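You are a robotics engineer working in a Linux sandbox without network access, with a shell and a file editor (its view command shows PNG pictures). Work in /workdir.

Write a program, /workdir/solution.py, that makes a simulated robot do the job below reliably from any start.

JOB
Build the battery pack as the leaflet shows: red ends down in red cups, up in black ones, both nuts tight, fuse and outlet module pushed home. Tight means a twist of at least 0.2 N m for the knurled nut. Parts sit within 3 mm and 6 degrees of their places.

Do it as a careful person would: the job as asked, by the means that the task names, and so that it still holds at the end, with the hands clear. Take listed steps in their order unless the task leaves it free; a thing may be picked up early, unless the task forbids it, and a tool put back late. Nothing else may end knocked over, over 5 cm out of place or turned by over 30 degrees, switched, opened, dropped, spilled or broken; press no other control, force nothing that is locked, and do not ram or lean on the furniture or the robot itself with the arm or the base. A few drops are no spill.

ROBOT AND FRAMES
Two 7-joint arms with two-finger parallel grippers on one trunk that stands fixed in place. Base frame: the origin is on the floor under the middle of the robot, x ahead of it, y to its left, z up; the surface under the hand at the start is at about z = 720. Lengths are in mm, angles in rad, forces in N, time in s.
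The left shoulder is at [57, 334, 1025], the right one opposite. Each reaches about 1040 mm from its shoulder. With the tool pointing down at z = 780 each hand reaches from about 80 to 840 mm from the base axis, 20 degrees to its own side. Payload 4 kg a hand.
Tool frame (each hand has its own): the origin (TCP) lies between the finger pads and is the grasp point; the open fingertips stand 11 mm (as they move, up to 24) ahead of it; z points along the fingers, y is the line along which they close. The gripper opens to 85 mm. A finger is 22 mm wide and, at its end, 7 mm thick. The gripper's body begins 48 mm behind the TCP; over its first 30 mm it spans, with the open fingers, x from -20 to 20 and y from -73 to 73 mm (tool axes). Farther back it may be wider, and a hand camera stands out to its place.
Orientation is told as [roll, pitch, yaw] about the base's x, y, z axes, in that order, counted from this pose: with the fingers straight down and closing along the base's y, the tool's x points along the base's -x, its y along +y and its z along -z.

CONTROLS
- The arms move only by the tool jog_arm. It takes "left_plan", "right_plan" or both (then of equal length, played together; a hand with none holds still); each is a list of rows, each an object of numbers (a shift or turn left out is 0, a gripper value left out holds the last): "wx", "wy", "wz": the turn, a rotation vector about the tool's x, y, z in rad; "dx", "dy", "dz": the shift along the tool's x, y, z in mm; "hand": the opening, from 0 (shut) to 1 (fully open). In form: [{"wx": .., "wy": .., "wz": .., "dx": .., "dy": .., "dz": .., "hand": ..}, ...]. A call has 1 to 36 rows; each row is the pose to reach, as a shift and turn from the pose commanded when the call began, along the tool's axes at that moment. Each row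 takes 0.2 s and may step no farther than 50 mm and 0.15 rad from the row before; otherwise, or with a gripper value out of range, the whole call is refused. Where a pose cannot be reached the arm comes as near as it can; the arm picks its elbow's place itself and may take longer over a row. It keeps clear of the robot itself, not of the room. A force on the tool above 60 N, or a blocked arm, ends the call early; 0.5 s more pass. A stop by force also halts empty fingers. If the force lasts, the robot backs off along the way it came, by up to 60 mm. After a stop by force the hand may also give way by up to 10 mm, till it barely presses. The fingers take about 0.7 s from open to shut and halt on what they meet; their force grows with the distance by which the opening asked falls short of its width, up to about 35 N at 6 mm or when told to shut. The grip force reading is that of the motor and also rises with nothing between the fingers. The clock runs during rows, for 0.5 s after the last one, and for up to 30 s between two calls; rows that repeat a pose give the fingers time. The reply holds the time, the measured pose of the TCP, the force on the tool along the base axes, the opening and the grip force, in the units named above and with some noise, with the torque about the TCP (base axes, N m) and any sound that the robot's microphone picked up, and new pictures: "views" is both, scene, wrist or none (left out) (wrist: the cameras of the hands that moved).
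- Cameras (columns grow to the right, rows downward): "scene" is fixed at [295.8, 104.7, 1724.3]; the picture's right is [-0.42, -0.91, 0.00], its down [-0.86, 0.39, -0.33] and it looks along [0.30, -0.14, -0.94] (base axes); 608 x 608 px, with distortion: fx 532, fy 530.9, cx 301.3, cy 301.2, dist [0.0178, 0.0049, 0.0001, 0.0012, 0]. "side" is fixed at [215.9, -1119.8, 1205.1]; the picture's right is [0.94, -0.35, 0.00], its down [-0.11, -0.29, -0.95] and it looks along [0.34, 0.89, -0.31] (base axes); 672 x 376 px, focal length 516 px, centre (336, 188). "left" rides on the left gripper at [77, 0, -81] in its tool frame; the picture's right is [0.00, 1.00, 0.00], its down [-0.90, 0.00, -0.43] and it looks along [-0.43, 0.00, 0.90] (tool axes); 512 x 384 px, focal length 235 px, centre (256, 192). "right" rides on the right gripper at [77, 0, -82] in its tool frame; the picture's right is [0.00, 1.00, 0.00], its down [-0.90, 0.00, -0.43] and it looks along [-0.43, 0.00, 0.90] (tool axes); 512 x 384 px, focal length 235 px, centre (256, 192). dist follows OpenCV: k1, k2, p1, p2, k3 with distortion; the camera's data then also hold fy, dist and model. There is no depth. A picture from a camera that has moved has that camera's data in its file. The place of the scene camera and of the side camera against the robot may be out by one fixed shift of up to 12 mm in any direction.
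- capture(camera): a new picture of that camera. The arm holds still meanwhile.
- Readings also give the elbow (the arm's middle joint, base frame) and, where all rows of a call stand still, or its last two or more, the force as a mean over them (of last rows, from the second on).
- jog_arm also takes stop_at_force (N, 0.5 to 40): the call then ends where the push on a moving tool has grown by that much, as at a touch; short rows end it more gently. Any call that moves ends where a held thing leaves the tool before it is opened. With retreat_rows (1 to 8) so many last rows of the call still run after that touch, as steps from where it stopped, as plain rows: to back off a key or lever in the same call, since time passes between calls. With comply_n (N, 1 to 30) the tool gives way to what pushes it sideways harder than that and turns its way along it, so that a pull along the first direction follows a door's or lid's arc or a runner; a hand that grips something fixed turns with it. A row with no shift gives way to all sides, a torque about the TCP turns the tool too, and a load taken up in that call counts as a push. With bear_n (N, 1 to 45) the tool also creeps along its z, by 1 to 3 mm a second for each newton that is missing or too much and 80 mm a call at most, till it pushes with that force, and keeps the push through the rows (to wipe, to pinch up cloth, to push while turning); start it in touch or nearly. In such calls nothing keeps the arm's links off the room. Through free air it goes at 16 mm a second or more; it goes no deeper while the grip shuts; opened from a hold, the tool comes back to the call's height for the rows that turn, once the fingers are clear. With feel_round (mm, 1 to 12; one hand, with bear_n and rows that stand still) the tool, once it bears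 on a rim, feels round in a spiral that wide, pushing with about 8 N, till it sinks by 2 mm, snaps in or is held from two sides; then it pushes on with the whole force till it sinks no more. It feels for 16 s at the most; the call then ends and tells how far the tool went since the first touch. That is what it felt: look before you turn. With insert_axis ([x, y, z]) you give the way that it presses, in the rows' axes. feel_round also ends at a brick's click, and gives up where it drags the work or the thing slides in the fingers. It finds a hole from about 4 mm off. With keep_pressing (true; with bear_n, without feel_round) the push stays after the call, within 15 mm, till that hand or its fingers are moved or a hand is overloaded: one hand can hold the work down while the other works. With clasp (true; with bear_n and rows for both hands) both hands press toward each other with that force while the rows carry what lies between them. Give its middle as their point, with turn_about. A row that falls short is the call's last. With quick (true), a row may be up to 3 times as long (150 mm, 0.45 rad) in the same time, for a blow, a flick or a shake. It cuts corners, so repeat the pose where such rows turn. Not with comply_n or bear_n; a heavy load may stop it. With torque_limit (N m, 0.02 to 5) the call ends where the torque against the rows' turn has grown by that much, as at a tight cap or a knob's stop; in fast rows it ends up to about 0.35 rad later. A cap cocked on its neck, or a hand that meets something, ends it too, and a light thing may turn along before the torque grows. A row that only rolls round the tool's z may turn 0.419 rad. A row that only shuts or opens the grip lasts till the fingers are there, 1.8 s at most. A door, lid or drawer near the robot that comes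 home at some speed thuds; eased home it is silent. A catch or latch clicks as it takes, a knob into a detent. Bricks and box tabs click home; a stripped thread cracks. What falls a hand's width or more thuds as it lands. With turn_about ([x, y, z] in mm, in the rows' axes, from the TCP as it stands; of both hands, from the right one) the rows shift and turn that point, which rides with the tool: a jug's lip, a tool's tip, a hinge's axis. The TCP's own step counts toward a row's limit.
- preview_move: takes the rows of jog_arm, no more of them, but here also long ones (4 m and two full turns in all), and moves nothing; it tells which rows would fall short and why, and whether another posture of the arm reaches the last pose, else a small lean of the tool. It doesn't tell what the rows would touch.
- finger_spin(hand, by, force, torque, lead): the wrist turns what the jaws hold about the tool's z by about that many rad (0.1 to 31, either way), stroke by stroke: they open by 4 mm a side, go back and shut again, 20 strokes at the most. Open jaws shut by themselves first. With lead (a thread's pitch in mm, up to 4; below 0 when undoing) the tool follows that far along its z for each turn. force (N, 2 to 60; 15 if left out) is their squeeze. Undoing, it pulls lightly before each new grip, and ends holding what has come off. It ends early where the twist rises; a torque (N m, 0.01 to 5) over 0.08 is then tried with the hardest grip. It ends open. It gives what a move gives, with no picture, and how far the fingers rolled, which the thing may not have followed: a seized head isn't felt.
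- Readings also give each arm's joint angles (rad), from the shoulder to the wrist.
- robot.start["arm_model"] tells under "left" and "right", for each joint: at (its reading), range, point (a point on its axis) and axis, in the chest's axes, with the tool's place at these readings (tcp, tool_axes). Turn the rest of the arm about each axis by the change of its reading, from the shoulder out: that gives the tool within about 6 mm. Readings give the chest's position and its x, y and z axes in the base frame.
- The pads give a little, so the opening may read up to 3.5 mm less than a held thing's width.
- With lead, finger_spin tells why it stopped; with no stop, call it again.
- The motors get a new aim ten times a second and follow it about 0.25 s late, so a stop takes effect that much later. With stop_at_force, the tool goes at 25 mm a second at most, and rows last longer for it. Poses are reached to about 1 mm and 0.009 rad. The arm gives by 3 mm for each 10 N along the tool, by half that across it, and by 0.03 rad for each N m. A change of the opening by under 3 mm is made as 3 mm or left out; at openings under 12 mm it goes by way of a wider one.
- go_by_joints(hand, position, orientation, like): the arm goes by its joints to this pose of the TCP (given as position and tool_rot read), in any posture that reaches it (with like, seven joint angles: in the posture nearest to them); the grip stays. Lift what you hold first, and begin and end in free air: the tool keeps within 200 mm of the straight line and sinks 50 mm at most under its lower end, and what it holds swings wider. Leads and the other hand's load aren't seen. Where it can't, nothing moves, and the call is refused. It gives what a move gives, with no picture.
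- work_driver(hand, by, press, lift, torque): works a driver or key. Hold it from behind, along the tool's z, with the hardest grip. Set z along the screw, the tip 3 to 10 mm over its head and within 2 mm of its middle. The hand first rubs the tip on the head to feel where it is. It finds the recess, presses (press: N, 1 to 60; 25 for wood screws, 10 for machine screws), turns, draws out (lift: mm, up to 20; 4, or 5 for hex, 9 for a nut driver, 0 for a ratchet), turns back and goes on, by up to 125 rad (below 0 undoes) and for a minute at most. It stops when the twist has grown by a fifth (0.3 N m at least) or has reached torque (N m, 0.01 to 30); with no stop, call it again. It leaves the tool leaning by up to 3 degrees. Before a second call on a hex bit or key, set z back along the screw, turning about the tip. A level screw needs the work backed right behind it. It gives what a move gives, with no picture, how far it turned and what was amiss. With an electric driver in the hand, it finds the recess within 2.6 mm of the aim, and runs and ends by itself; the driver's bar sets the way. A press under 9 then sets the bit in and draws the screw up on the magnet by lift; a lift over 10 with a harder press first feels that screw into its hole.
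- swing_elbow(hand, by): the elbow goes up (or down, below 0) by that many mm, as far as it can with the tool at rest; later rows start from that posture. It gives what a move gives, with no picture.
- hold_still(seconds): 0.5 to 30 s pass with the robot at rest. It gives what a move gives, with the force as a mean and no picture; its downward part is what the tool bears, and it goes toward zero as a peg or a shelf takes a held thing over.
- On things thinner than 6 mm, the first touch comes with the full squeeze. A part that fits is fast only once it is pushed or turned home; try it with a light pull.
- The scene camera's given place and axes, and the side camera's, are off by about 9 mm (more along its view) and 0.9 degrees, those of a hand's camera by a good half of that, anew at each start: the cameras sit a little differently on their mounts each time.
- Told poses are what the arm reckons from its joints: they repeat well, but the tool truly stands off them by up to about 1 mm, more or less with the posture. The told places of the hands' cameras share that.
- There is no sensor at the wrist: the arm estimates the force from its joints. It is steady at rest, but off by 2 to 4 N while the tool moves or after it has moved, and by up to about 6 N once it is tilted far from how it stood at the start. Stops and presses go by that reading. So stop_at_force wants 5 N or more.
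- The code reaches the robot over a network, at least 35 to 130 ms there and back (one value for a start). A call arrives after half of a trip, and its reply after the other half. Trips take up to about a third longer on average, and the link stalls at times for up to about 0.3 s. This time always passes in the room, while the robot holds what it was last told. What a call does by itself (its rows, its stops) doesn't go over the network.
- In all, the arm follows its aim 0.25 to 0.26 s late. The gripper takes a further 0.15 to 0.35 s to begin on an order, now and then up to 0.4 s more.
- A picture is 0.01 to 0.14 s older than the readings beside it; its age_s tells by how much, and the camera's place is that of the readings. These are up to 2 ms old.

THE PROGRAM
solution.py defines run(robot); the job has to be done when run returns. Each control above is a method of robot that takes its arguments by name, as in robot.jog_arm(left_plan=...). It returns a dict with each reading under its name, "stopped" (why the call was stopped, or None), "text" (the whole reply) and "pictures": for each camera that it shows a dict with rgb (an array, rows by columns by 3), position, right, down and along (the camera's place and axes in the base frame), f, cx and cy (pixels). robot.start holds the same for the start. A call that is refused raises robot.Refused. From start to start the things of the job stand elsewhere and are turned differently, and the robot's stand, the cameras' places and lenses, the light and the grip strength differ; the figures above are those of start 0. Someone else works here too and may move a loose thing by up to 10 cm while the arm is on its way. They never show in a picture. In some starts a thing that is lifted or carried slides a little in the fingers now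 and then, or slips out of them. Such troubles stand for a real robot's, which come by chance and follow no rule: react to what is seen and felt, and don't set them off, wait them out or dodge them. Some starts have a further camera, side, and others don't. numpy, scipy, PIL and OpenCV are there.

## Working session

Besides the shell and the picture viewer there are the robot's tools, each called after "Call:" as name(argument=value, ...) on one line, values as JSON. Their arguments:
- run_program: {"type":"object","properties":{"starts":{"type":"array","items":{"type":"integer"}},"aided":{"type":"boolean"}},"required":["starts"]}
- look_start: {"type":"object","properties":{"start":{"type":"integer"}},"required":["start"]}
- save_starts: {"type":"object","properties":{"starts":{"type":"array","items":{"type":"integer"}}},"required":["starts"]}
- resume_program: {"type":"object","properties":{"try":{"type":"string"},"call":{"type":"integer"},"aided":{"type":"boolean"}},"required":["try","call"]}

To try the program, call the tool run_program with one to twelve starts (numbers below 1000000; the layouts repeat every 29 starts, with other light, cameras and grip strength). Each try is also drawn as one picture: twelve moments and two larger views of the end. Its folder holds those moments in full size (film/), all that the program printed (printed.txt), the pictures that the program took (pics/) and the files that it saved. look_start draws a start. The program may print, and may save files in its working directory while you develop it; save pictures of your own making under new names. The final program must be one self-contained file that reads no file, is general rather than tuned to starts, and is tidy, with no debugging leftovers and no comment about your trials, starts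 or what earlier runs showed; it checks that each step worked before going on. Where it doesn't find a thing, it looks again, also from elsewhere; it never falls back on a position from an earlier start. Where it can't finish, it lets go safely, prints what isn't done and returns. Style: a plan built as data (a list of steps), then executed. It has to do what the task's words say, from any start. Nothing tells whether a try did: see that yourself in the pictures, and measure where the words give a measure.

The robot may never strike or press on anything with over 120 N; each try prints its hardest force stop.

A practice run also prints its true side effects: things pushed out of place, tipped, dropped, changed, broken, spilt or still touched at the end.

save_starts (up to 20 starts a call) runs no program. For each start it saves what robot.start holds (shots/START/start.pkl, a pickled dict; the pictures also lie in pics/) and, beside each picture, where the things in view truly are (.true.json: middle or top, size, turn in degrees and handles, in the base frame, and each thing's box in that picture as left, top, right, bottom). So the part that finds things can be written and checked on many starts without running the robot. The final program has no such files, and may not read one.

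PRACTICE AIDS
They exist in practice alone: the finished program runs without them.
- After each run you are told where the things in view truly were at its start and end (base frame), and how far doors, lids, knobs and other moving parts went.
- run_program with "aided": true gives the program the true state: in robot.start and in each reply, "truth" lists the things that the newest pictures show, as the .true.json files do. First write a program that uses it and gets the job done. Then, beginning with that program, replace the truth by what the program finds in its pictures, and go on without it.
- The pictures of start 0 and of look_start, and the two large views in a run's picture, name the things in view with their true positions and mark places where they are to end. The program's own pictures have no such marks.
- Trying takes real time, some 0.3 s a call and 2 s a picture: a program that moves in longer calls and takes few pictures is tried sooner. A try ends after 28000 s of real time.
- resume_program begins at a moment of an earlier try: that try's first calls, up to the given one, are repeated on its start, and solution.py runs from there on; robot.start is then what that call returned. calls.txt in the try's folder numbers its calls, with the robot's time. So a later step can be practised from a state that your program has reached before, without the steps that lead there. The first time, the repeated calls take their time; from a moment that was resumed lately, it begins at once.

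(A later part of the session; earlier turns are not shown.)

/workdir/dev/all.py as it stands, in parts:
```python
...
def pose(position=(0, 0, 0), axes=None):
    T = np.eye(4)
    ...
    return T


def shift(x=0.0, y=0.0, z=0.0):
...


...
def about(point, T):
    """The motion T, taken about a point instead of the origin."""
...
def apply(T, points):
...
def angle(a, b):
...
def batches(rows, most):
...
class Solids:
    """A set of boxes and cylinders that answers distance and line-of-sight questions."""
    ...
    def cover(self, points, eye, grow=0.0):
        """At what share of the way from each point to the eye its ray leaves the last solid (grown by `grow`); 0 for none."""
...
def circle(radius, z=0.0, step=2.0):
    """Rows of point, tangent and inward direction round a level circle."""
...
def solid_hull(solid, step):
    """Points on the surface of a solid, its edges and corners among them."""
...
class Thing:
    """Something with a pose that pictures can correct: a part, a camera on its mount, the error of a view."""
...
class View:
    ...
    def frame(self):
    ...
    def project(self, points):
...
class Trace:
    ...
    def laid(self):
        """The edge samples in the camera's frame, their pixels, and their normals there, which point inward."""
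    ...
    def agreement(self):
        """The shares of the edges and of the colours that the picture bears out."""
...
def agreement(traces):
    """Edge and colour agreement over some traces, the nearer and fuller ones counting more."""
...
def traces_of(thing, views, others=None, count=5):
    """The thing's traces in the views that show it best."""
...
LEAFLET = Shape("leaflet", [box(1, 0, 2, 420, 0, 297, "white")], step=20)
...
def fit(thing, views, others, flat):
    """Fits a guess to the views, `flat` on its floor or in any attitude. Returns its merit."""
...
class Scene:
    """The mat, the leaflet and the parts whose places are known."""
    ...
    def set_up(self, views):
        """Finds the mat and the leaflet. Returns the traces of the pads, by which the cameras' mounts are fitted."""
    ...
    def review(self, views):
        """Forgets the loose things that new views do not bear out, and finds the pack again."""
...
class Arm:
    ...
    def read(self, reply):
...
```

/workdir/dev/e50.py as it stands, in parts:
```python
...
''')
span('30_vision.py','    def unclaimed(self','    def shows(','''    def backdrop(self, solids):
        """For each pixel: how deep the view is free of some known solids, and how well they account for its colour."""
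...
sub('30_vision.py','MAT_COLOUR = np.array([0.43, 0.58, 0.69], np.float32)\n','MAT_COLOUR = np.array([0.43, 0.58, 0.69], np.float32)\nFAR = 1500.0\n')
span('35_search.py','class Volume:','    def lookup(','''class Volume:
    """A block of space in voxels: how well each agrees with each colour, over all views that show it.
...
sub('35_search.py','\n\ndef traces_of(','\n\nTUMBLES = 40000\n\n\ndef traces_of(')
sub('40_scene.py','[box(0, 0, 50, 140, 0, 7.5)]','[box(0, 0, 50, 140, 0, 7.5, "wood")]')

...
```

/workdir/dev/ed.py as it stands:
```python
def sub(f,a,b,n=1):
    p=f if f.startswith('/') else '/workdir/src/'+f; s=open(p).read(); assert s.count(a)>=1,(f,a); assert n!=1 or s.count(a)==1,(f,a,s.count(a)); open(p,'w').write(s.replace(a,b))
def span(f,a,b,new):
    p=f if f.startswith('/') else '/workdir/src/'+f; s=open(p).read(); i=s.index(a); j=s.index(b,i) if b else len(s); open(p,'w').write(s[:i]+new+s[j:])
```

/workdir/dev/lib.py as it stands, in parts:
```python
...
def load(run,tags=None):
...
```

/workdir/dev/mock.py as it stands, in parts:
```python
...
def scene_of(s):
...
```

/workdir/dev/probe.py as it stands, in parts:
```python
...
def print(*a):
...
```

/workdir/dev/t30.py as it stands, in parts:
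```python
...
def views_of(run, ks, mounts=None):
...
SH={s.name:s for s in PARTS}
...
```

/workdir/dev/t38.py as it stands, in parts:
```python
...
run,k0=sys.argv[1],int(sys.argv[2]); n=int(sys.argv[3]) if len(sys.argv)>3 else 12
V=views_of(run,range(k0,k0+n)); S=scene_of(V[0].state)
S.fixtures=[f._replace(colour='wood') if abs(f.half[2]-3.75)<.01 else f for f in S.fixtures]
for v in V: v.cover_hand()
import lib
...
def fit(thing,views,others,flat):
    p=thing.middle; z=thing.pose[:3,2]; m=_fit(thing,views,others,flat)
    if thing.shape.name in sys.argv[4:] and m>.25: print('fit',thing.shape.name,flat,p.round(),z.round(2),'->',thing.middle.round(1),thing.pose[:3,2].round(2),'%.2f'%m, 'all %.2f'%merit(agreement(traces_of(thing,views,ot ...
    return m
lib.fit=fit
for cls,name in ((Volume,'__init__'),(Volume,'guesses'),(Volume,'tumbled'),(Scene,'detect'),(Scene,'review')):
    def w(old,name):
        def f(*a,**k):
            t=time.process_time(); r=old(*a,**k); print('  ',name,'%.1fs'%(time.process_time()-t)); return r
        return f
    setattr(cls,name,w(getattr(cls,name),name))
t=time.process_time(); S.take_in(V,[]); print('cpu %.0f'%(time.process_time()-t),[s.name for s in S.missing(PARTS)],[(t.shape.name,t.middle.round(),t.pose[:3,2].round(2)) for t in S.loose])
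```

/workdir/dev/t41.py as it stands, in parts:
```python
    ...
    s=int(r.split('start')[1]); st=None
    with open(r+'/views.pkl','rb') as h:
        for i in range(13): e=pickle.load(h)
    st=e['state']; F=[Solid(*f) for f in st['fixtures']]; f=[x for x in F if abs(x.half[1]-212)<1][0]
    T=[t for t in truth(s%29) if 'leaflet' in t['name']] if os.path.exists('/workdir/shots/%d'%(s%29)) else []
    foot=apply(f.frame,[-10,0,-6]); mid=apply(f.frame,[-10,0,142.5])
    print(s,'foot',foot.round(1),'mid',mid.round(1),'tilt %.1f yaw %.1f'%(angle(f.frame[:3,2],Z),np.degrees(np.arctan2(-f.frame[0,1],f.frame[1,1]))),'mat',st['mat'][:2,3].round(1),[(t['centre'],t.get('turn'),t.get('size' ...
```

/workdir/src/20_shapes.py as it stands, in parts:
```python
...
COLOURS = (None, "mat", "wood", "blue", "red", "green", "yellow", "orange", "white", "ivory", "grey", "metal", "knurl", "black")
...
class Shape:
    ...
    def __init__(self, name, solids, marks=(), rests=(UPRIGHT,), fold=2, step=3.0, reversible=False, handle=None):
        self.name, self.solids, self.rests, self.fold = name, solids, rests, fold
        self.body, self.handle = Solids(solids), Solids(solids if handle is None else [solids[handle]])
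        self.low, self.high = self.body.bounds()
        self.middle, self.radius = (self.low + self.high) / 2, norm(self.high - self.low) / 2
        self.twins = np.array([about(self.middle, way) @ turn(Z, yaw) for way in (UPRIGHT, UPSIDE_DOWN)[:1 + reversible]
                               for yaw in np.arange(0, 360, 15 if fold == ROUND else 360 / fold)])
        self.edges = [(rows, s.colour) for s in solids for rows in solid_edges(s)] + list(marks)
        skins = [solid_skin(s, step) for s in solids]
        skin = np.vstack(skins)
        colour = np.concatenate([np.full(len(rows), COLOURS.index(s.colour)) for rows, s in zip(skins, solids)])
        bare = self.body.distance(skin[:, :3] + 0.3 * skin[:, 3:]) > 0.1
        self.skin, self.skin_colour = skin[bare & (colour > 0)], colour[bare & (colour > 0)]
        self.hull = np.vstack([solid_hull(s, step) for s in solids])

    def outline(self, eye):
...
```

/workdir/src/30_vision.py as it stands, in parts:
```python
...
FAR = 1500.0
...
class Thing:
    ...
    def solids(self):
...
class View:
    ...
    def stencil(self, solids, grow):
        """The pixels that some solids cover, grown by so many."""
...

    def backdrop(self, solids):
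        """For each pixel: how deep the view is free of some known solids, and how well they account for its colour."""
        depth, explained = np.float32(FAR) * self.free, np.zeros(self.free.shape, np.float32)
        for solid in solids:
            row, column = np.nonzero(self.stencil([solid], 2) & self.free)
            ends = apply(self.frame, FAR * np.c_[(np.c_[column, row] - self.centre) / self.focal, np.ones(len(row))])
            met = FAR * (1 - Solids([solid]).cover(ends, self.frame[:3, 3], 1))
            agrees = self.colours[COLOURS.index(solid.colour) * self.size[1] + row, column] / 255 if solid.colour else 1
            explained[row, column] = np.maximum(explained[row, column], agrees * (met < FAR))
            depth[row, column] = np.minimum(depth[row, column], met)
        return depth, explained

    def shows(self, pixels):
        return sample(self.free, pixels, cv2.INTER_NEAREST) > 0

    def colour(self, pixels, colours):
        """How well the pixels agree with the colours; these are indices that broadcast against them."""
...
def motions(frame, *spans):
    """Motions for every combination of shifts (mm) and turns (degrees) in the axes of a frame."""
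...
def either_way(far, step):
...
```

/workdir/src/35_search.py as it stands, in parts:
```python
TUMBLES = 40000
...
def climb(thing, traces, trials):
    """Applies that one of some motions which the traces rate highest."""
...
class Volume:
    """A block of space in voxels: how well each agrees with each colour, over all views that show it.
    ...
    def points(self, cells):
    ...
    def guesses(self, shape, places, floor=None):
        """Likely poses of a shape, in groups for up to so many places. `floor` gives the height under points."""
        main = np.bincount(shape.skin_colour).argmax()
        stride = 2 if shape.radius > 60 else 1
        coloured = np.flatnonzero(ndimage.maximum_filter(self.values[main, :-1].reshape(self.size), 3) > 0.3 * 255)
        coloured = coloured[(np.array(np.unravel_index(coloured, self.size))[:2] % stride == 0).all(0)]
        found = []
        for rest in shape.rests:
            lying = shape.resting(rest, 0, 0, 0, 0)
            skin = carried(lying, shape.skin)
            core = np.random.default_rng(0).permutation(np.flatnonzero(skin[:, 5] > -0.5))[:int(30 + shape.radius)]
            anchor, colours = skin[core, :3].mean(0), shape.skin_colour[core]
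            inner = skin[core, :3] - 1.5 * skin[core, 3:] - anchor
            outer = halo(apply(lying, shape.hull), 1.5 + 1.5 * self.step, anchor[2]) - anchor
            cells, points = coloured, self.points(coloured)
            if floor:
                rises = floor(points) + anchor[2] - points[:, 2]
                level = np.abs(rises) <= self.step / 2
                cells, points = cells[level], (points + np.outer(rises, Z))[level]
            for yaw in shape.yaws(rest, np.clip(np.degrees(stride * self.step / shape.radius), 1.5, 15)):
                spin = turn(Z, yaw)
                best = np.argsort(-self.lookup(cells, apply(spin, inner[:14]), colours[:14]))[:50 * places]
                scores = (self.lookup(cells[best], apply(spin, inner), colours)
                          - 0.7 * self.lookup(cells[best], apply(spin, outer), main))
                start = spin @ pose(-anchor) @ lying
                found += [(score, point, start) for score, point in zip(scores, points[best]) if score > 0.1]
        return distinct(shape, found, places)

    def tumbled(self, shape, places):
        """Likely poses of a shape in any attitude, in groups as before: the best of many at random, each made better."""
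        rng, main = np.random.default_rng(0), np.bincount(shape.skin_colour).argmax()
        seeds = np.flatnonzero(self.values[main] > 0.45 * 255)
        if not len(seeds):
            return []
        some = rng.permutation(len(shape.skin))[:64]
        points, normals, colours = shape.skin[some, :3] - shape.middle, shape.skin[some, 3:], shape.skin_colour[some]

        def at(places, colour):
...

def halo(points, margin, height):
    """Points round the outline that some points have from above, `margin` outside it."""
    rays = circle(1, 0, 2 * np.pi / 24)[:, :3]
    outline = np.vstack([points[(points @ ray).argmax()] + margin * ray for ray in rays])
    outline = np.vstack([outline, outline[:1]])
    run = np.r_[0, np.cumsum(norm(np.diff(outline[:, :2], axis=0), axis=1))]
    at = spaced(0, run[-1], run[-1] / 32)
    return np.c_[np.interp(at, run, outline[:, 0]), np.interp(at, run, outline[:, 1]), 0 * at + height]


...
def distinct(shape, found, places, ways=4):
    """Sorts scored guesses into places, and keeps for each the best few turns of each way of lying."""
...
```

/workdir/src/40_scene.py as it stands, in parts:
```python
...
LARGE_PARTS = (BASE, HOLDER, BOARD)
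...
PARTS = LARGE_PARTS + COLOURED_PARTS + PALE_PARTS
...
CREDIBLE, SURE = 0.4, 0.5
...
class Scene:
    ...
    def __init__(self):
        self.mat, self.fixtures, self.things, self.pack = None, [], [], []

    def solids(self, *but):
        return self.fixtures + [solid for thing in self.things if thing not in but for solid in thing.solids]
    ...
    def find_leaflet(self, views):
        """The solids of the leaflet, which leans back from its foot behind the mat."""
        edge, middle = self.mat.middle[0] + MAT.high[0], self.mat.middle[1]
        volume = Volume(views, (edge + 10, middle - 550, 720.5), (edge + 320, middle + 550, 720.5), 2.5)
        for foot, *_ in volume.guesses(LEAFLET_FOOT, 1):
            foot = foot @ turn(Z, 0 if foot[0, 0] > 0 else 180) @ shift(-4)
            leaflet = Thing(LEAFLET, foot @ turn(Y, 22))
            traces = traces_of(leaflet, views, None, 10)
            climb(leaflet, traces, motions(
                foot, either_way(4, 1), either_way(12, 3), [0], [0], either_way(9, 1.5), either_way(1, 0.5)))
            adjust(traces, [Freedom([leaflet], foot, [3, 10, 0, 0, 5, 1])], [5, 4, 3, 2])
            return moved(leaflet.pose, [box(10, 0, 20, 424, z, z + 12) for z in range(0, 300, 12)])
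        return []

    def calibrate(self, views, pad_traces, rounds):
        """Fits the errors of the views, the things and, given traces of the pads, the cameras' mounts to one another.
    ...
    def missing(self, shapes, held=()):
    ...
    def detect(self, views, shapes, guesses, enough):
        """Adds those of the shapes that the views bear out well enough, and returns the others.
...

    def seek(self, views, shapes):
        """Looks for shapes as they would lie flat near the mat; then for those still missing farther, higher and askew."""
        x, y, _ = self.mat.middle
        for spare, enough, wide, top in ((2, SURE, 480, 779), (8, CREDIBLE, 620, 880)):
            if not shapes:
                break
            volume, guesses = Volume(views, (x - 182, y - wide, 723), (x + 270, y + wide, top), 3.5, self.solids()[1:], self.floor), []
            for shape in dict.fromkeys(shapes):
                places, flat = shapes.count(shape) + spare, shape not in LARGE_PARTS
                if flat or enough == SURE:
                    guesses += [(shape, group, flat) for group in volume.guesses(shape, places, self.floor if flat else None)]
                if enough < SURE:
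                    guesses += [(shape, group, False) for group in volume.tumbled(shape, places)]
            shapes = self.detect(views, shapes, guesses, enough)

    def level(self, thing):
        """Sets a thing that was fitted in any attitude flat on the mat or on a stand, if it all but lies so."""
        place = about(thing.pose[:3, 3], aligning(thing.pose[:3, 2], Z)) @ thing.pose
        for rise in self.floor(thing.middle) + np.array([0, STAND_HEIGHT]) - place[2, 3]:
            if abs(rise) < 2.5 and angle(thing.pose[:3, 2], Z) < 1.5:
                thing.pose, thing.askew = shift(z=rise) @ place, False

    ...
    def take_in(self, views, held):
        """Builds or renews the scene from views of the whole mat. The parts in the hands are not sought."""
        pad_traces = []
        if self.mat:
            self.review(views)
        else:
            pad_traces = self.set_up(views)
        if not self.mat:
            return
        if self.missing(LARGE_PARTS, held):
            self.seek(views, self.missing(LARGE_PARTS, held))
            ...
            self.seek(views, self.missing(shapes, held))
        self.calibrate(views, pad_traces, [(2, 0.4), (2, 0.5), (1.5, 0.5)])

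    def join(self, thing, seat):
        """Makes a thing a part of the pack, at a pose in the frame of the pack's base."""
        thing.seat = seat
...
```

```bash
cd /workdir/dev; python - <<'E'
s=open('t41.py').read()
s=s.replace("""    with open(r+'/views.pkl','rb') as h:
        for i in range(13): e=pickle.load(h)
""","""    try:
        with open(r+'/views.pkl','rb') as h:
            for i in range(13): e=pickle.load(h)
    except EOFError: continue
    if not e['state']: continue
""")
open('t41.py','w').write(s)
E
python t41.py
```

```text
10 foot [ 904.  -124.6  719.8] mid [ 965.3 -134.7  854.6] tilt 24.7 yaw -9.3 mat [660.2 -40.5] []
12 foot [900.3 -28.4 719.8] mid [966.  -29.2 853. ] tilt 26.3 yaw -0.7 mat [660.2 -90.7] []
13 foot [935.6 -82.7 719.8] mid [1000.2  -80.1  853.5] tilt 25.8 yaw 2.3 mat [660.    9.7] []
17 foot [ 895.5 -148.1  719.8] mid [ 962.5 -153.   852.3] tilt 26.9 yaw -4.2 mat [659.9 -90.3] []
44 foot [912.4 -34.6 719.8] mid [976.7 -42.5 853.5] tilt 25.8 yaw -7.0 mat [660.  -40.2] []
46 foot [ 897.1 -147.8  719.7] mid [ 956.6 -152.5  855.7] tilt 23.7 yaw -4.4 mat [660.6 -90.3] []
47 foot [ 908.9 -181.4  719.9] mid [ 967.1 -179.6  856.5] tilt 23.1 yaw 1.8 mat [659.8 -90.6] []
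48 foot [ 949.8 -131.5  719.8] mid [1014.1 -123.1  853.4] tilt 25.9 yaw 7.4 mat [660.  -90.5] []
49 foot [ 947.7 -227.5  720.2] mid [1004.4 -217.9  857.1] tilt 22.8 yaw 9.6 mat [ 660.2 -189.9] []
50 foot [898.1 -66.9 719.8] mid [964.7 -68.4 852.5] tilt 26.7 yaw -1.3 mat [660.3 -90.5] []
51 foot [ 897.4 -132.7  719.8] mid [ 963.1 -135.9  853. ] tilt 26.3 yaw -2.8 mat [660.6 -90.7] []
59 foot [897.2 -38.3 719.9] mid [964.8 -41.2 852.1] tilt 27.1 yaw -2.5 mat [659.9 -90. ] []
60 foot [ 913.3 -165.4  719.9] mid [ 976.  -158.2  854.3] tilt 25.1 yaw 6.6 mat [659.8 -39.5] []
```

```bash
cd /workdir/dev; cat > t42.py <<'E'
from t30 import *
rows=[]
for run in sys.argv[1:]:
    V=views_of(run,range(1,13)); S=Scene(); S.set_up(V)
    f=[x for x in S.fixtures if abs(x.half[1]-212)<1][0]; L=Thing(LEAFLET,f.frame@shift(-10,0,-6))
    T=traces_of(L,V,None,10); print(run,L.pose[:3,3].round(1),'%.1f'%angle(L.pose[:3,2],Z),[(t.view.k,t.agreement().round(2)) for t in T])
    ims=[]
    for t in T[:4]:
        im=t.view.rgb.copy()
        for q in t.laid()[1]: cv2.circle(im,tuple(int(x) for x in q.round()),1,(255,0,255),-1)
        ims.append(im)
    rows.append(np.hstack(ims))
cv2.imwrite('/workdir/v/m.jpg',np.vstack(rows)[...,::-1],[1,85])
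E
python t42.py 015_start50 015_start49 015_start46
```

```text
015_start50 [897.7 -77.5 719.9] 27.0 [(8, array([0.84, 0.75])), (10, array([0.46, 0.67])), (11, array([0.9, 0.9])), (5, array([0.92, 0.88])), (6, array([0.76, 0.7 ])), (2, array([0.31, 0.78])), (3, array([0.53, 0.82])), (7, array([0.83, 0.92]))]
015_start49 [ 947.7 -227.5  720.2] 22.8 [(8, array([0.96, 0.7 ])), (6, array([0.93, 0.69])), (10, array([0.25, 0.73])), (2, array([0.55, 0.74])), (4, array([0.34, 0.7 ]))]
015_start46 [ 897.1 -147.8  719.7] 23.7 [(8, array([0.71, 0.77])), (10, array([0.84, 0.74])), (6, array([0.63, 0.71])), (5, array([0.89, 0.97])), (3, array([0.3 , 0.81])), (2, array([0.55, 0.81])), (4, array([0.47, 0.69]))]
```

View /workdir/v/m.jpg

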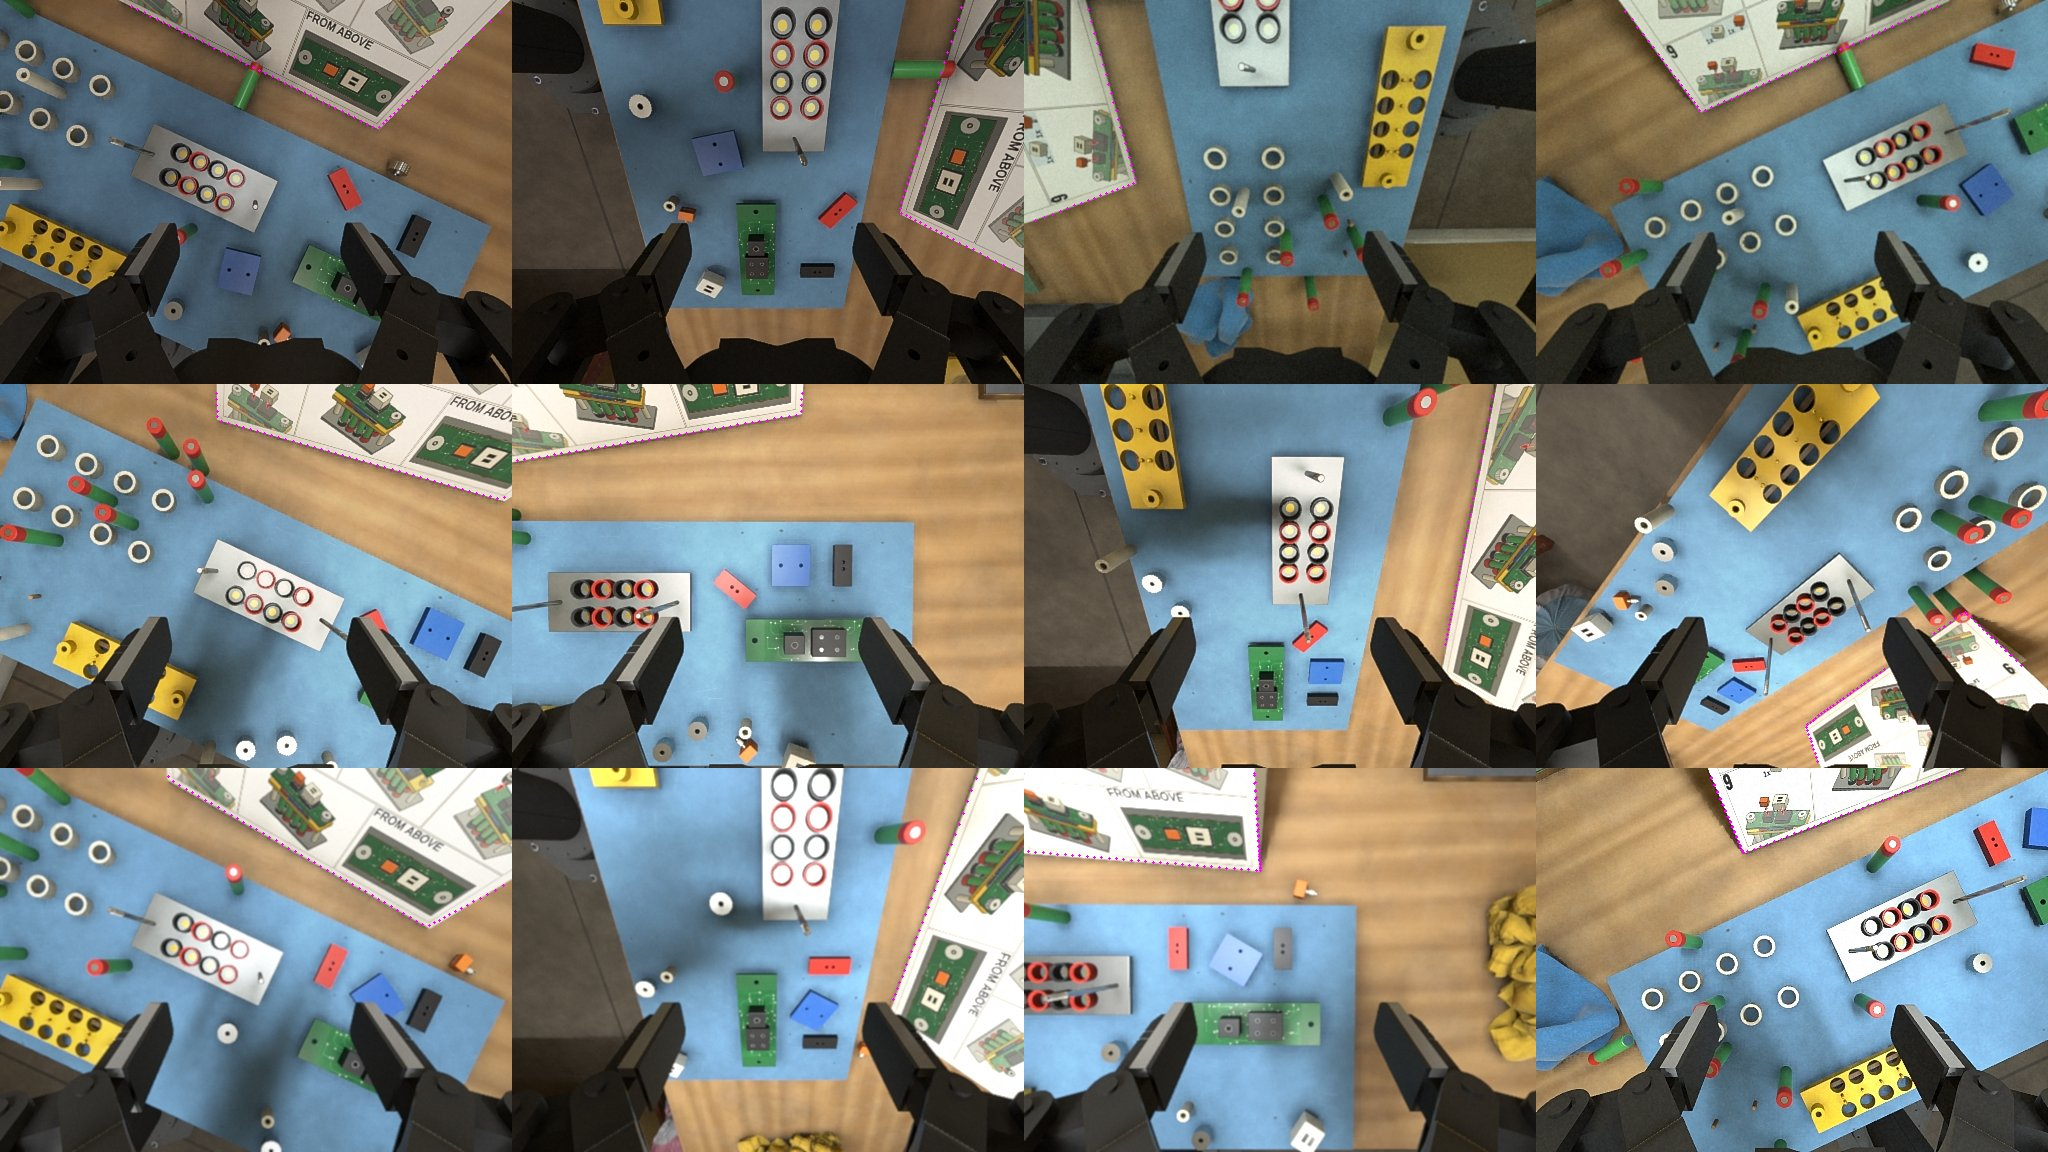

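```bash
cd /workdir/dev; cat > e51.py <<'E'
from ed import *
span('30_vision.py','    def backdrop(self','    def shows(','''    def backdrop(self, solids):
        """For each pixel: how deep the view is free of some known solids, and how well they account for its colour."""
        depth, explained = np.float32(FAR) * self.free, np.zeros(self.free.shape, np.float32)
        for solid in solids:
            row, column = np.nonzero(self.stencil([solid], 2) & self.free)
            ends = apply(self.frame, FAR * np.c_[(np.c_[column, row] - self.centre) / self.focal, np.ones(len(row))])
            met = FAR * (1 - Solids([solid]).cover(ends, self.frame[:3, 3], 0.3))
            row, column, met = (values[met < depth[row, column]] for values in (row, column, met))
            depth[row, column] = met
            explained[row, column] = self.colours[COLOURS.index(solid.colour) * self.size[1] + row, column] / 255 if solid.colour else 1
        return depth, cv2.dilate(explained, np.ones((3, 3), np.uint8))

''')
span('35_search.py','    def tumbled(self','def halo(','''    def at(self, points, colours):
        cells = ((points - self.low) / self.step).round().astype(int)
        inside = ((cells >= 0) & (cells < self.size)).all(-1)
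        return self.values[colours, np.where(inside, cells @ [self.size[1:].prod(), self.size[2], 1], -1)] / 255

    def rate(self, shape, middles, axes):
        """How well each pose of a shape has its colours on its upper side, and lacks the main one round about."""
        skin, outward = (np.einsum("nij,mj->nmi", axes, rows, optimize=True)
                         for rows in (shape.skin[shape.probes, :3] - shape.middle, shape.skin[shape.probes, 3:]))
        skin += middles[:, None]
        upper, sideways = outward[..., 2] > -0.5, np.abs(outward[..., 2]) < 0.7
        inner = self.at(skin - 1.5 * outward, shape.skin_colour[shape.probes]) * upper
        outer = self.at(skin + (1.5 + 1.5 * self.step) * outward, shape.main_colour) * sideways
        return inner.sum(1) / (upper.sum(1) + 1) - 0.7 * outer.sum(1) / (sideways.sum(1) + 1)

    def tumbled(self, shape, places):
        """Likely poses of a shape in any attitude, in groups as before: the best of many at random, each made better."""
        rng, seeds = np.random.default_rng(0), np.flatnonzero(self.values[shape.main_colour] > 0.35 * 255)
        if not len(seeds):
            return []
        rests = np.array(shape.rests)[rng.integers(len(shape.rests), size=TUMBLES), :3, :3]
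        spins = Rotation.from_rotvec(np.outer(rng.uniform(0, 2 * np.pi, TUMBLES), Z)).as_matrix()
        tips = Rotation.from_rotvec(rng.normal(size=(TUMBLES, 3)) * rng.uniform(0, 0.7, (TUMBLES, 1))).as_matrix()
        axes, anchors = tips @ spins @ rests, rng.choice(shape.skin[shape.skin_colour == shape.main_colour], TUMBLES)
        anchors = np.einsum("nij,nj->ni", axes, anchors[:, :3] - 1.5 * anchors[:, 3:] - shape.middle)
        middles = self.points(rng.choice(seeds, TUMBLES)) - anchors
        best = np.argsort(-np.concatenate([self.rate(shape, middles[i], axes[i]) for i in batches(np.arange(TUMBLES), 5000)]))
        kinds = np.c_[middles[best] // max(12, shape.radius / 3), (2 * axes[best, 2]).round()]
        best = best[np.sort(np.unique(kinds, axis=0, return_index=True)[1])[:300]]
        middles, axes, scores = middles[best], axes[best], np.zeros(len(best))
        for scale in np.geomspace(6, 1, 120):
            shifts, turns = scale * rng.normal(size=(2, len(best), 3)) * (rng.random((2, len(best), 1)) < 0.7)
            trials = middles + shifts, Rotation.from_rotvec(turns / shape.radius).as_matrix() @ axes
            new = self.rate(shape, *trials)
            better = new > scores
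            middles[better], axes[better], scores[better] = trials[0][better], trials[1][better], new[better]
        found = [(score, middle, pose(axes=attitude) @ pose(-shape.middle))
                 for score, middle, attitude in zip(scores, middles, axes) if score > 0.1]
        return [group[:6] for group in distinct(shape, found, places)]


''')
sub('35_search.py','''        main = np.bincount(shape.skin_colour).argmax()
        stride = 2 if shape.radius > 60 else 1
''','''        main, stride = shape.main_colour, 2 if shape.radius > 60 else 1
''')
sub('20_shapes.py','''        self.hull = np.vstack([solid_hull(s, step) for s in solids])
''','''        self.main_colour = np.bincount(self.skin_colour).argmax()
        self.probes = np.random.default_rng(0).permutation(len(self.skin))[:64]
        self.hull = np.vstack([solid_hull(s, step) for s in solids])
''')
sub('40_scene.py','''            climb(leaflet, traces, motions(
                foot, either_way(4, 1), either_way(12, 3), [0], [0], either_way(9, 1.5), either_way(1, 0.5)))
''','''            for spans in ((4, 0, 9, 1), (0, 40, 6, 0), (3, 4, 3, 0.5)):
                ahead, along, lean, swing = map(either_way, spans, (1, 2, 1.5, 0.5))
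                climb(leaflet, traces, motions(foot, ahead, along, [0], [0], lean, swing))
''')
sub('40_scene.py','''        self.mat, self.fixtures, self.things, self.pack = None, [], [], []
''','''        self.mat, self.fixtures, self.things, self.pack = None, [], [], []
        self.first_views, self.first_solids = [], []
''')
span('40_scene.py','    def seek(self','    def level(','''    def volume(self, views, wide, top):
        """The space over the table in voxels, less what the first views showed there beside the parts."""
        x, y, _ = self.mat.middle
        block = (x - 182, y - wide, 723), (x + 270, y + wide, top), 3.5
        volume = Volume(views, *block, self.solids()[1:], self.floor)
        if self.first_views:
            volume.values = cv2.subtract(volume.values, Volume(self.first_views, *block, self.first_solids, self.floor).values)
        return volume

    def seek(self, views, shapes):
        """Looks for shapes as they would lie flat near the mat; then for those still missing farther, higher and askew."""
        for spare, enough, wide, top in ((2, SURE, 480, 779), (8, CREDIBLE, 620, 880)):
            if not shapes:
                break
            volume, guesses = self.volume(views, wide, top), []
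            for shape in dict.fromkeys(shapes):
                places, flat = shapes.count(shape) + spare, shape not in LARGE_PARTS
                if flat or enough == SURE:
                    guesses += [(shape, group, flat) for group in volume.guesses(shape, places, self.floor if flat else None)]
                if enough < SURE:
                    guesses += [(shape, group, False) for group in volume.tumbled(shape, places)]
            shapes = self.detect(views, shapes, guesses, enough)

''')
sub('40_scene.py','''        self.calibrate(views, pad_traces, [(2, 0.4), (2, 0.5), (1.5, 0.5)])
''','''        self.calibrate(views, pad_traces, [(2, 0.4), (2, 0.5), (1.5, 0.5)])
        if not self.first_views and not self.missing(PARTS, held):
            self.first_views, self.first_solids = list(views), self.solids()[1:]
''')
E
python e51.py; python - <<'E'
s=open('t38.py').read()
s=s.replace("V=views_of(run,range(k0,k0+n)); S=scene_of(V[0].state)\n","V=views_of(run,range(k0,k0+n)); S=scene_of(V[0].state)\nS0=Scene(); S0.take_in(views_of(run,range(1,13)),[]); S.first_views,S.first_solids=S0.first_views,S0.first_solids\n")
s=s.replace("'all %.2f'%merit","'vol %.2f'%VOL[0].rate(thing.shape,thing.middle[None],thing.pose[None,:3,:3])[0] if VOL else '','all %.2f'%merit")
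s=s.replace("lib.fit=fit\n","lib.fit=fit\nVOL=[]\n_v=Scene.volume\ndef vv(*a):\n    VOL[:]=[_v(*a)]; return VOL[0]\nScene.volume=vv\n")
open('t38.py','w').write(s)
E
python t38.py 015_start50 183 12 nut
```

```text
   review 2.1s
   __init__ 2.5s
   __init__ 2.5s
   guesses 0.1s
fit nut True [ 915. -288.  733.] [0.09 1.   0.  ] -> [ 903.2 -280.8  733. ] [-0.05  1.    0.  ] 0.57 vol 0.07 all 0.57 5
fit nut True [ 913. -286.  733.] [-0.09 -1.    0.  ] -> [ 902.8 -277.1  733. ] [ 0.12 -0.99  0.  ] 0.55 vol 0.09 all 0.52 5
fit nut True [ 918. -290.  733.] [-0.71 -0.71  0.  ] -> [ 922.4 -277.6  733. ] [-0.59 -0.81  0.  ] 0.37 vol 0.09 all 0.36 2
fit nut True [ 911. -287.  733.] [0.71 0.71 0.  ] -> [ 900.2 -282.7  733. ] [0.4  0.92 0.  ] 0.50 vol 0.18 all 0.50 5
fit nut True [ 916. -292.  728.] [0. 0. 1.] -> [ 905.9 -279.2  727.5] [0. 0. 1.] 0.62 vol 0.21 all 0.60 5
fit nut True [ 915. -283.  728.] [ 0.  0. -1.] -> [ 909.5 -269.7  727.5] [ 0. -0. -1.] 0.70 vol -0.09 all 0.60 5
fit nut True [ 897. -288.  733.] [0.42 0.91 0.  ] -> [ 902.4 -282.3  733. ] [0.23 0.97 0.  ] 0.53 vol 0.15 all 0.53 5
fit nut True [ 896. -283.  733.] [-0.42 -0.91  0.  ] -> [ 903.7 -280.4  733. ] [-0.17 -0.99  0.  ] 0.51 vol 0.35 all 0.50 5
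fit nut True [ 898. -285.  733.] [-0.26  0.97  0.  ] -> [ 903.3 -280.   733. ] [-0.16  0.99  0.  ] 0.58 vol 0.03 all 0.57 5
fit nut True [ 895. -282.  733.] [ 0.26 -0.97  0.  ] -> [ 903.5 -277.4  733. ] [ 0.31 -0.95  0.  ] 0.55 vol 0.11 all 0.52 5
fit nut True [ 898. -278.  728.] [0. 0. 1.] -> [ 906.2 -271.5  727.5] [ 0. -0.  1.] 0.69 vol -0.08 all 0.66 5
   detect 1.4s
   __init__ 4.5s
   __init__ 4.2s
   guesses 0.3s
   tumbled 1.1s
fit nut True [ 915. -288.  733.] [0.09 1.   0.  ] -> [ 903.2 -280.8  733. ] [-0.05  1.    0.  ] 0.57 vol 0.07 all 0.57 5
fit nut True [ 913. -286.  733.] [-0.09 -1.    0.  ] -> [ 902.8 -277.1  733. ] [ 0.12 -0.99  0.  ] 0.55 vol 0.09 all 0.52 5
fit nut True [ 918. -290.  733.] [-0.71 -0.71  0.  ] -> [ 922.4 -277.6  733. ] [-0.59 -0.81  0.  ] 0.37 vol 0.09 all 0.36 2
fit nut True [ 911. -287.  733.] [0.71 0.71 0.  ] -> [ 900.2 -282.7  733. ] [0.4  0.92 0.  ] 0.50 vol 0.18 all 0.50 5
fit nut True [ 916. -292.  728.] [0. 0. 1.] -> [ 905.9 -279.2  727.5] [0. 0. 1.] 0.62 vol 0.21 all 0.60 5
fit nut True [ 915. -283.  728.] [ 0.  0. -1.] -> [ 909.5 -269.7  727.5] [ 0. -0. -1.] 0.70 vol -0.09 all 0.60 5
fit nut True [ 897. -288.  733.] [0.42 0.91 0.  ] -> [ 902.4 -282.3  733. ] [0.23 0.97 0.  ] 0.53 vol 0.15 all 0.53 5
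fit nut True [ 896. -283.  733.] [-0.42 -0.91  0.  ] -> [ 903.7 -280.4  733. ] [-0.17 -0.99  0.  ] 0.51 vol 0.35 all 0.50 5
fit nut True [ 898. -285.  733.] [-0.26  0.97  0.  ] -> [ 903.3 -280.   733. ] [-0.16  0.99  0.  ] 0.58 vol 0.03 all 0.57 5
fit nut True [ 895. -282.  733.] [ 0.26 -0.97  0.  ] -> [ 903.5 -277.4  733. ] [ 0.31 -0.95  0.  ] 0.55 vol 0.11 all 0.52 5
fit nut True [ 898. -278.  728.] [0. 0. 1.] -> [ 906.2 -271.5  727.5] [ 0. -0.  1.] 0.69 vol -0.08 all 0.66 5
fit nut True [ 684. -300.  745.] [ 1.   -0.09  0.  ] -> [ 687.9 -303.5  745. ] [1.   0.05 0.  ] 0.27 vol 0.09 all 0.24 7
fit nut True [885. -89. 733.] [ 0.42 -0.91  0.  ] -> [898.1 -86.4 733. ] [ 0.71 -0.71  0.  ] 0.37 vol 0.06 all 0.38 7
fit nut True [889. -90. 733.] [-0.42 -0.91  0.  ] -> [903.3 -97.5 733. ] [-0.6 -0.8  0. ] 0.42 vol 0.03 all 0.43 5
fit nut True [887. -92. 733.] [0.09 1.   0.  ] -> [901.5 -84.9 733. ] [0.17 0.99 0.  ] 0.35 vol 0.01 all 0.34 8
fit nut True [881. -96. 733.] [-0.71  0.71  0.  ] -> [892.9 -83.4 733. ] [-0.91  0.42  0.  ] 0.29 vol 0.11 all 0.31 8
fit nut True [888. -86. 728.] [0. 0. 1.] -> [ 902.4 -100.6  727.5] [-0. -0.  1.] 0.46 vol 0.00 all 0.44 5
fit nut True [887. -87. 728.] [ 0.  0. -1.] -> [899.3 -73.8 727.5] [ 0.  0. -1.] 0.29 vol 0.00 all 0.29 8
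fit nut True [ 658. -326.  745.] [-1.   -0.09  0.  ] -> [ 656.2 -336.1  745. ] [-0.99  0.13  0.  ] 0.26 vol 0.20 all 0.27 6
fit nut False [ 715. -140.  829.] [ 0.28 -0.62 -0.73] -> [ 719.1 -140.7  825.3] [ 0.45 -0.6  -0.66] 0.37 vol 0.36 all 0.34 7
fit nut False [ 712. -140.  830.] [-0.09 -0.75 -0.65] -> [ 717.9 -137.8  829.2] [ 0.09 -0.72 -0.69] 0.36 vol 0.31 all 0.33 7
fit nut False [ 713. -142.  827.] [-0.06 -0.7  -0.72] -> [ 718.9 -138.5  826.3] [-0.04 -0.53 -0.85] 0.36 vol 0.30 all 0.32 7
fit nut False [ 715. -144.  829.] [-0.67 -0.04 -0.74] -> [ 711.5 -140.6  829.7] [-0.55 -0.36 -0.75] 0.41 vol 0.36 all 0.40 7
fit nut False [ 713. -142.  829.] [-0.35 -0.69 -0.63] -> [ 715.8 -138.   830.5] [-0.24 -0.68 -0.7 ] 0.36 vol 0.42 all 0.34 7
fit nut False [ 713. -139.  832.] [-0.02 -0.59 -0.81] -> [ 717.1 -136.   832.2] [ 0.22 -0.79 -0.57] 0.35 vol 0.22 all 0.34 7
fit nut False [ 919. -292.  747.] [-0.08  1.    0.05] -> [ 914.1 -280.2  750.4] [-0.22  0.97  0.12] 0.55 vol 0.01 all 0.56 5
fit nut False [ 918. -286.  756.] [-0.04 -0.99  0.12] -> [ 906.  -276.8  757.1] [-0.35 -0.92  0.16] 0.45 vol 0.23 all 0.47 5
fit nut False [ 914. -286.  731.] [-0.11 -0.99 -0.04] -> [ 903.8 -277.2  731.2] [ 0.28 -0.94 -0.18] 0.65 vol 0.11 all 0.62 5
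fit nut False [ 916. -290.  734.] [ 0.09  0.99 -0.07] -> [ 903.7 -282.6  731.8] [0.14 0.98 0.1 ] 0.58 vol 0.18 all 0.57 5
fit nut False [ 919. -285.  754.] [-0.32 -0.95  0.05] -> [ 913.4 -282.8  751.7] [-0.42 -0.88  0.23] 0.65 vol 0.35 all 0.63 5
fit nut False [ 919. -288.  725.] [-0.36  0.9   0.26] -> [ 904.8 -280.   730.2] [-0.28  0.94  0.18] 0.65 vol 0.14 all 0.65 5
fit nut False [ 903. -282.  741.] [ 0.04 -1.   -0.01] -> [ 909.1 -277.2  739.7] [ 0.28 -0.94 -0.18] 0.67 vol 0.04 all 0.65 5
fit nut False [ 903. -289.  737.] [ 0.21  0.96 -0.18] -> [ 912.6 -284.5  745.1] [ 0.31  0.94 -0.15] 0.47 vol 0.27 all 0.47 5
fit nut False [ 903. -289.  733.] [0.25 0.95 0.18] -> [ 902.2 -279.3  734.1] [-0.12  0.97  0.23] 0.61 vol 0.10 all 0.58 5
fit nut False [ 902. -291.  731.] [-0.01  0.93 -0.36] -> [ 912.5 -287.   736.2] [ 0.17  0.96 -0.22] 0.44 vol 0.33 all 0.44 5
fit nut False [ 901. -289.  736.] [ 0.14  0.92 -0.37] -> [ 913.2 -288.9  738.4] [ 0.34  0.92 -0.2 ] 0.46 vol 0.35 all 0.44 5
fit nut False [ 898. -291.  735.] [ 0.16  0.95 -0.25] -> [ 911.9 -287.4  735.7] [ 0.22  0.95 -0.25] 0.43 vol 0.30 all 0.43 5
fit nut False [ 734. -628.  839.] [ 0.07 -0.75  0.66] -> [ 733.5 -636.2  839.2] [ 0.36 -0.49  0.79] 0.37 vol 0.03 all 0.36 1
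fit nut False [ 919. -275.  807.] [-0.52 -0.85 -0.1 ] -> [ 907.  -268.7  802.4] [-0.4  -0.92 -0.03] 0.43 vol 0.27 all 0.44 4
fit nut False [ 921. -267.  845.] [ 0.06 -0.99 -0.08] -> [ 931.1 -255.3  841. ] [-0.04 -1.    0.06] 0.48 vol -0.02 all 0.48 3
fit nut False [ 699. -135.  845.] [-0.   -0.88  0.48] -> [ 708.5 -136.5  838.3] [ 0.33 -0.78  0.53] 0.31 vol 0.26 all 0.29 7
fit nut False [ 694. -136.  849.] [ 0.17  0.98 -0.12] -> [ 709.5 -123.1  842.3] [ 0.28  0.94 -0.21] 0.34 vol -0.01 all 0.32 6
fit nut False [ 885. -274.  772.] [-0.01  1.   -0.02] -> [ 901.4 -274.8  769.4] [ 0.36  0.91 -0.21] 0.52 vol 0.14 all 0.51 5
fit nut False [ 896. -264.  812.] [-0.3  -0.94 -0.15] -> [ 885.1 -255.4  810.8] [-0.47 -0.83  0.3 ] 0.38 vol 0.16 all 0.38 4
fit nut False [ 879. -263.  813.] [ 0.69  0.69 -0.23] -> [ 873.6 -250.8  816.5] [ 0.39  0.89 -0.22] 0.52 vol 0.08 all 0.52 4
fit nut False [ 883. -264.  776.] [-0.6  -0.79 -0.11] -> [ 889.8 -266.9  771.1] [-0.45 -0.86  0.24] 0.49 vol 0.22 all 0.46 5
fit nut False [ 875. -261.  802.] [-0.04  0.94 -0.34] -> [ 874.2 -253.2  808.5] [ 0.39  0.9  -0.21] 0.52 vol 0.09 all 0.51 4
fit nut False [ 728. -676.  792.] [-0.59 -0.57  0.56] -> [ 731.2 -686.9  791.7] [-0.78 -0.34  0.53] 0.40 vol 0.05 all 0.42 2
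fit nut False [ 714. -674.  796.] [ 0.25 -0.74  0.62] -> [ 725.3 -680.8  794.1] [ 0.6  -0.45  0.66] 0.43 vol 0.17 all 0.43 2
fit nut False [ 909. -277.  740.] [ 0.28 -0.94 -0.18] -> [ 909.1 -277.2  739.5] [ 0.28 -0.94 -0.17] 0.68 vol 0.01 all 0.66 5
fit nut False [ 913. -283.  752.] [-0.42 -0.88  0.23] -> [ 912.4 -282.8  750. ] [-0.41 -0.88  0.23] 0.66 vol 0.34 all 0.64 5
fit nut False [ 902. -101.  728.] [-0. -0.  1.] -> [910.3 -86.3 724.9] [ 0.29 -0.2   0.94] 0.72 vol -0.01 all 0.70 5
fit nut False [ 901. -275.  769.] [ 0.36  0.91 -0.21] -> [ 914.  -280.1  769.8] [ 0.35  0.92 -0.17] 0.55 vol 0.20 all 0.52 5
fit nut False [ 931. -255.  841.] [-0.04 -1.    0.06] -> [ 930.9 -255.4  841.2] [-0.04 -1.    0.04] 0.46 vol -0.03 all 0.46 3
fit nut False [ 725. -681.  794.] [ 0.6  -0.45  0.66] -> [ 724.9 -685.5  790.1] [ 0.6  -0.65  0.47] 0.42 vol 0.17 all 0.42 2
fit nut False [ 712. -141.  830.] [-0.55 -0.36 -0.75] -> [ 711.3 -140.6  829.3] [-0.5  -0.46 -0.73] 0.43 vol 0.33 all 0.41 7
   detect 7.0s
cpu 27 [] [('fuse', array([ 567., -287.,  740.]), array([0.23, 0.97, 0.  ])), ('outlet', array([ 592., -407.,  747.]), array([-0.,  0.,  1.])), ('nut', array([ 711., -141.,  829.]), array([-0.49, -0.47, -0.74]))]
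```

```bash
cd /workdir/dev; cat > t43.py <<'E'
from t30 import *
run,k0=sys.argv[1],int(sys.argv[2]); pt=np.array(eval(sys.argv[3]),float); shape=SH[sys.argv[4]]
V=views_of(run,range(k0,k0+12)); S=scene_of(V[0].state); S.review(V); O=Solids(S.solids())
rng=np.random.default_rng(0); res=[]
for i in range(60):
    R=Rotation.random(random_state=i).as_matrix()
    t=Thing(shape,pose(pt+rng.normal(size=3)*2,R)@pose(-shape.middle))
    for _ in range(2): m=fit(t,V,O,False)
    res.append((m,t))
res.sort(key=lambda r:-r[0])
for m,t in res[:8]: print('%.2f'%m,t.middle.round(1),t.pose[:3,2].round(2),[(x.view.k,x.agreement().round(2)) for x in traces_of(t,V,O,4)])
rows=[]
for m,t in res[:3]:
    row=[]
    for tr in traces_of(t,V,O,7):
        v=tr.view; u=v.project(pt[None])[0].round().astype(int); R=36; k=3
        im=cv2.resize(cv2.copyMakeBorder(v.rgb,R,R,R,R,0)[u[1]:u[1]+2*R,u[0]:u[0]+2*R],None,fx=k,fy=k,interpolation=cv2.INTER_CUBIC)
        for q in (tr.laid()[1]-u+R+.5)*k: cv2.circle(im,tuple(int(x) for x in q),1,(255,0,255),-1)
        row.append(im)
    row+= [row[0]*0]*(7-len(row)); rows.append(np.hstack(row))
cv2.imwrite('/workdir/v/m.jpg',np.vstack(rows)[...,::-1],[1,90])
E
python t43.py 015_start50 183 "(714,-140,830)" nut
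```

```text
0.67 [ 710.4 -140.4  831.9] [ 0.03 -0.52  0.85] [(192, array([0.86, 0.75])), (190, array([0.88, 0.8 ])), (185, array([0.62, 0.7 ])), (184, array([0.72, 0.73]))]
0.66 [ 710.4 -140.4  832. ] [ 0.03 -0.53  0.85] [(192, array([0.85, 0.75])), (190, array([0.89, 0.8 ])), (185, array([0.62, 0.71])), (184, array([0.74, 0.73]))]
0.66 [ 710.3 -140.4  831.9] [ 0.03 -0.52  0.85] [(192, array([0.85, 0.75])), (190, array([0.89, 0.8 ])), (185, array([0.59, 0.71])), (184, array([0.72, 0.73]))]
0.66 [ 710.4 -140.5  832. ] [ 0.02 -0.52  0.85] [(192, array([0.85, 0.75])), (190, array([0.87, 0.8 ])), (185, array([0.61, 0.7 ])), (184, array([0.73, 0.73]))]
0.66 [ 710.4 -140.5  832. ] [ 0.03 -0.52  0.85] [(192, array([0.85, 0.75])), (190, array([0.89, 0.81])), (185, array([0.59, 0.71])), (184, array([0.72, 0.72]))]
0.62 [ 710.5 -142.   834.6] [-0.02  0.52 -0.85] [(192, array([0.8 , 0.71])), (190, array([0.8 , 0.76])), (185, array([0.62, 0.66])), (184, array([0.74, 0.66]))]
0.62 [ 710.4 -142.   834.5] [-0.03  0.53 -0.85] [(192, array([0.78, 0.71])), (190, array([0.83, 0.75])), (185, array([0.63, 0.66])), (184, array([0.73, 0.65]))]
0.59 [ 727.3 -126.   822. ] [-0.03  0.99 -0.14] [(192, array([0.81, 1.  ])), (190, array([0.52, 0.99])), (185, array([0.47, 0.94])), (184, array([0.67, 0.9 ]))]
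```

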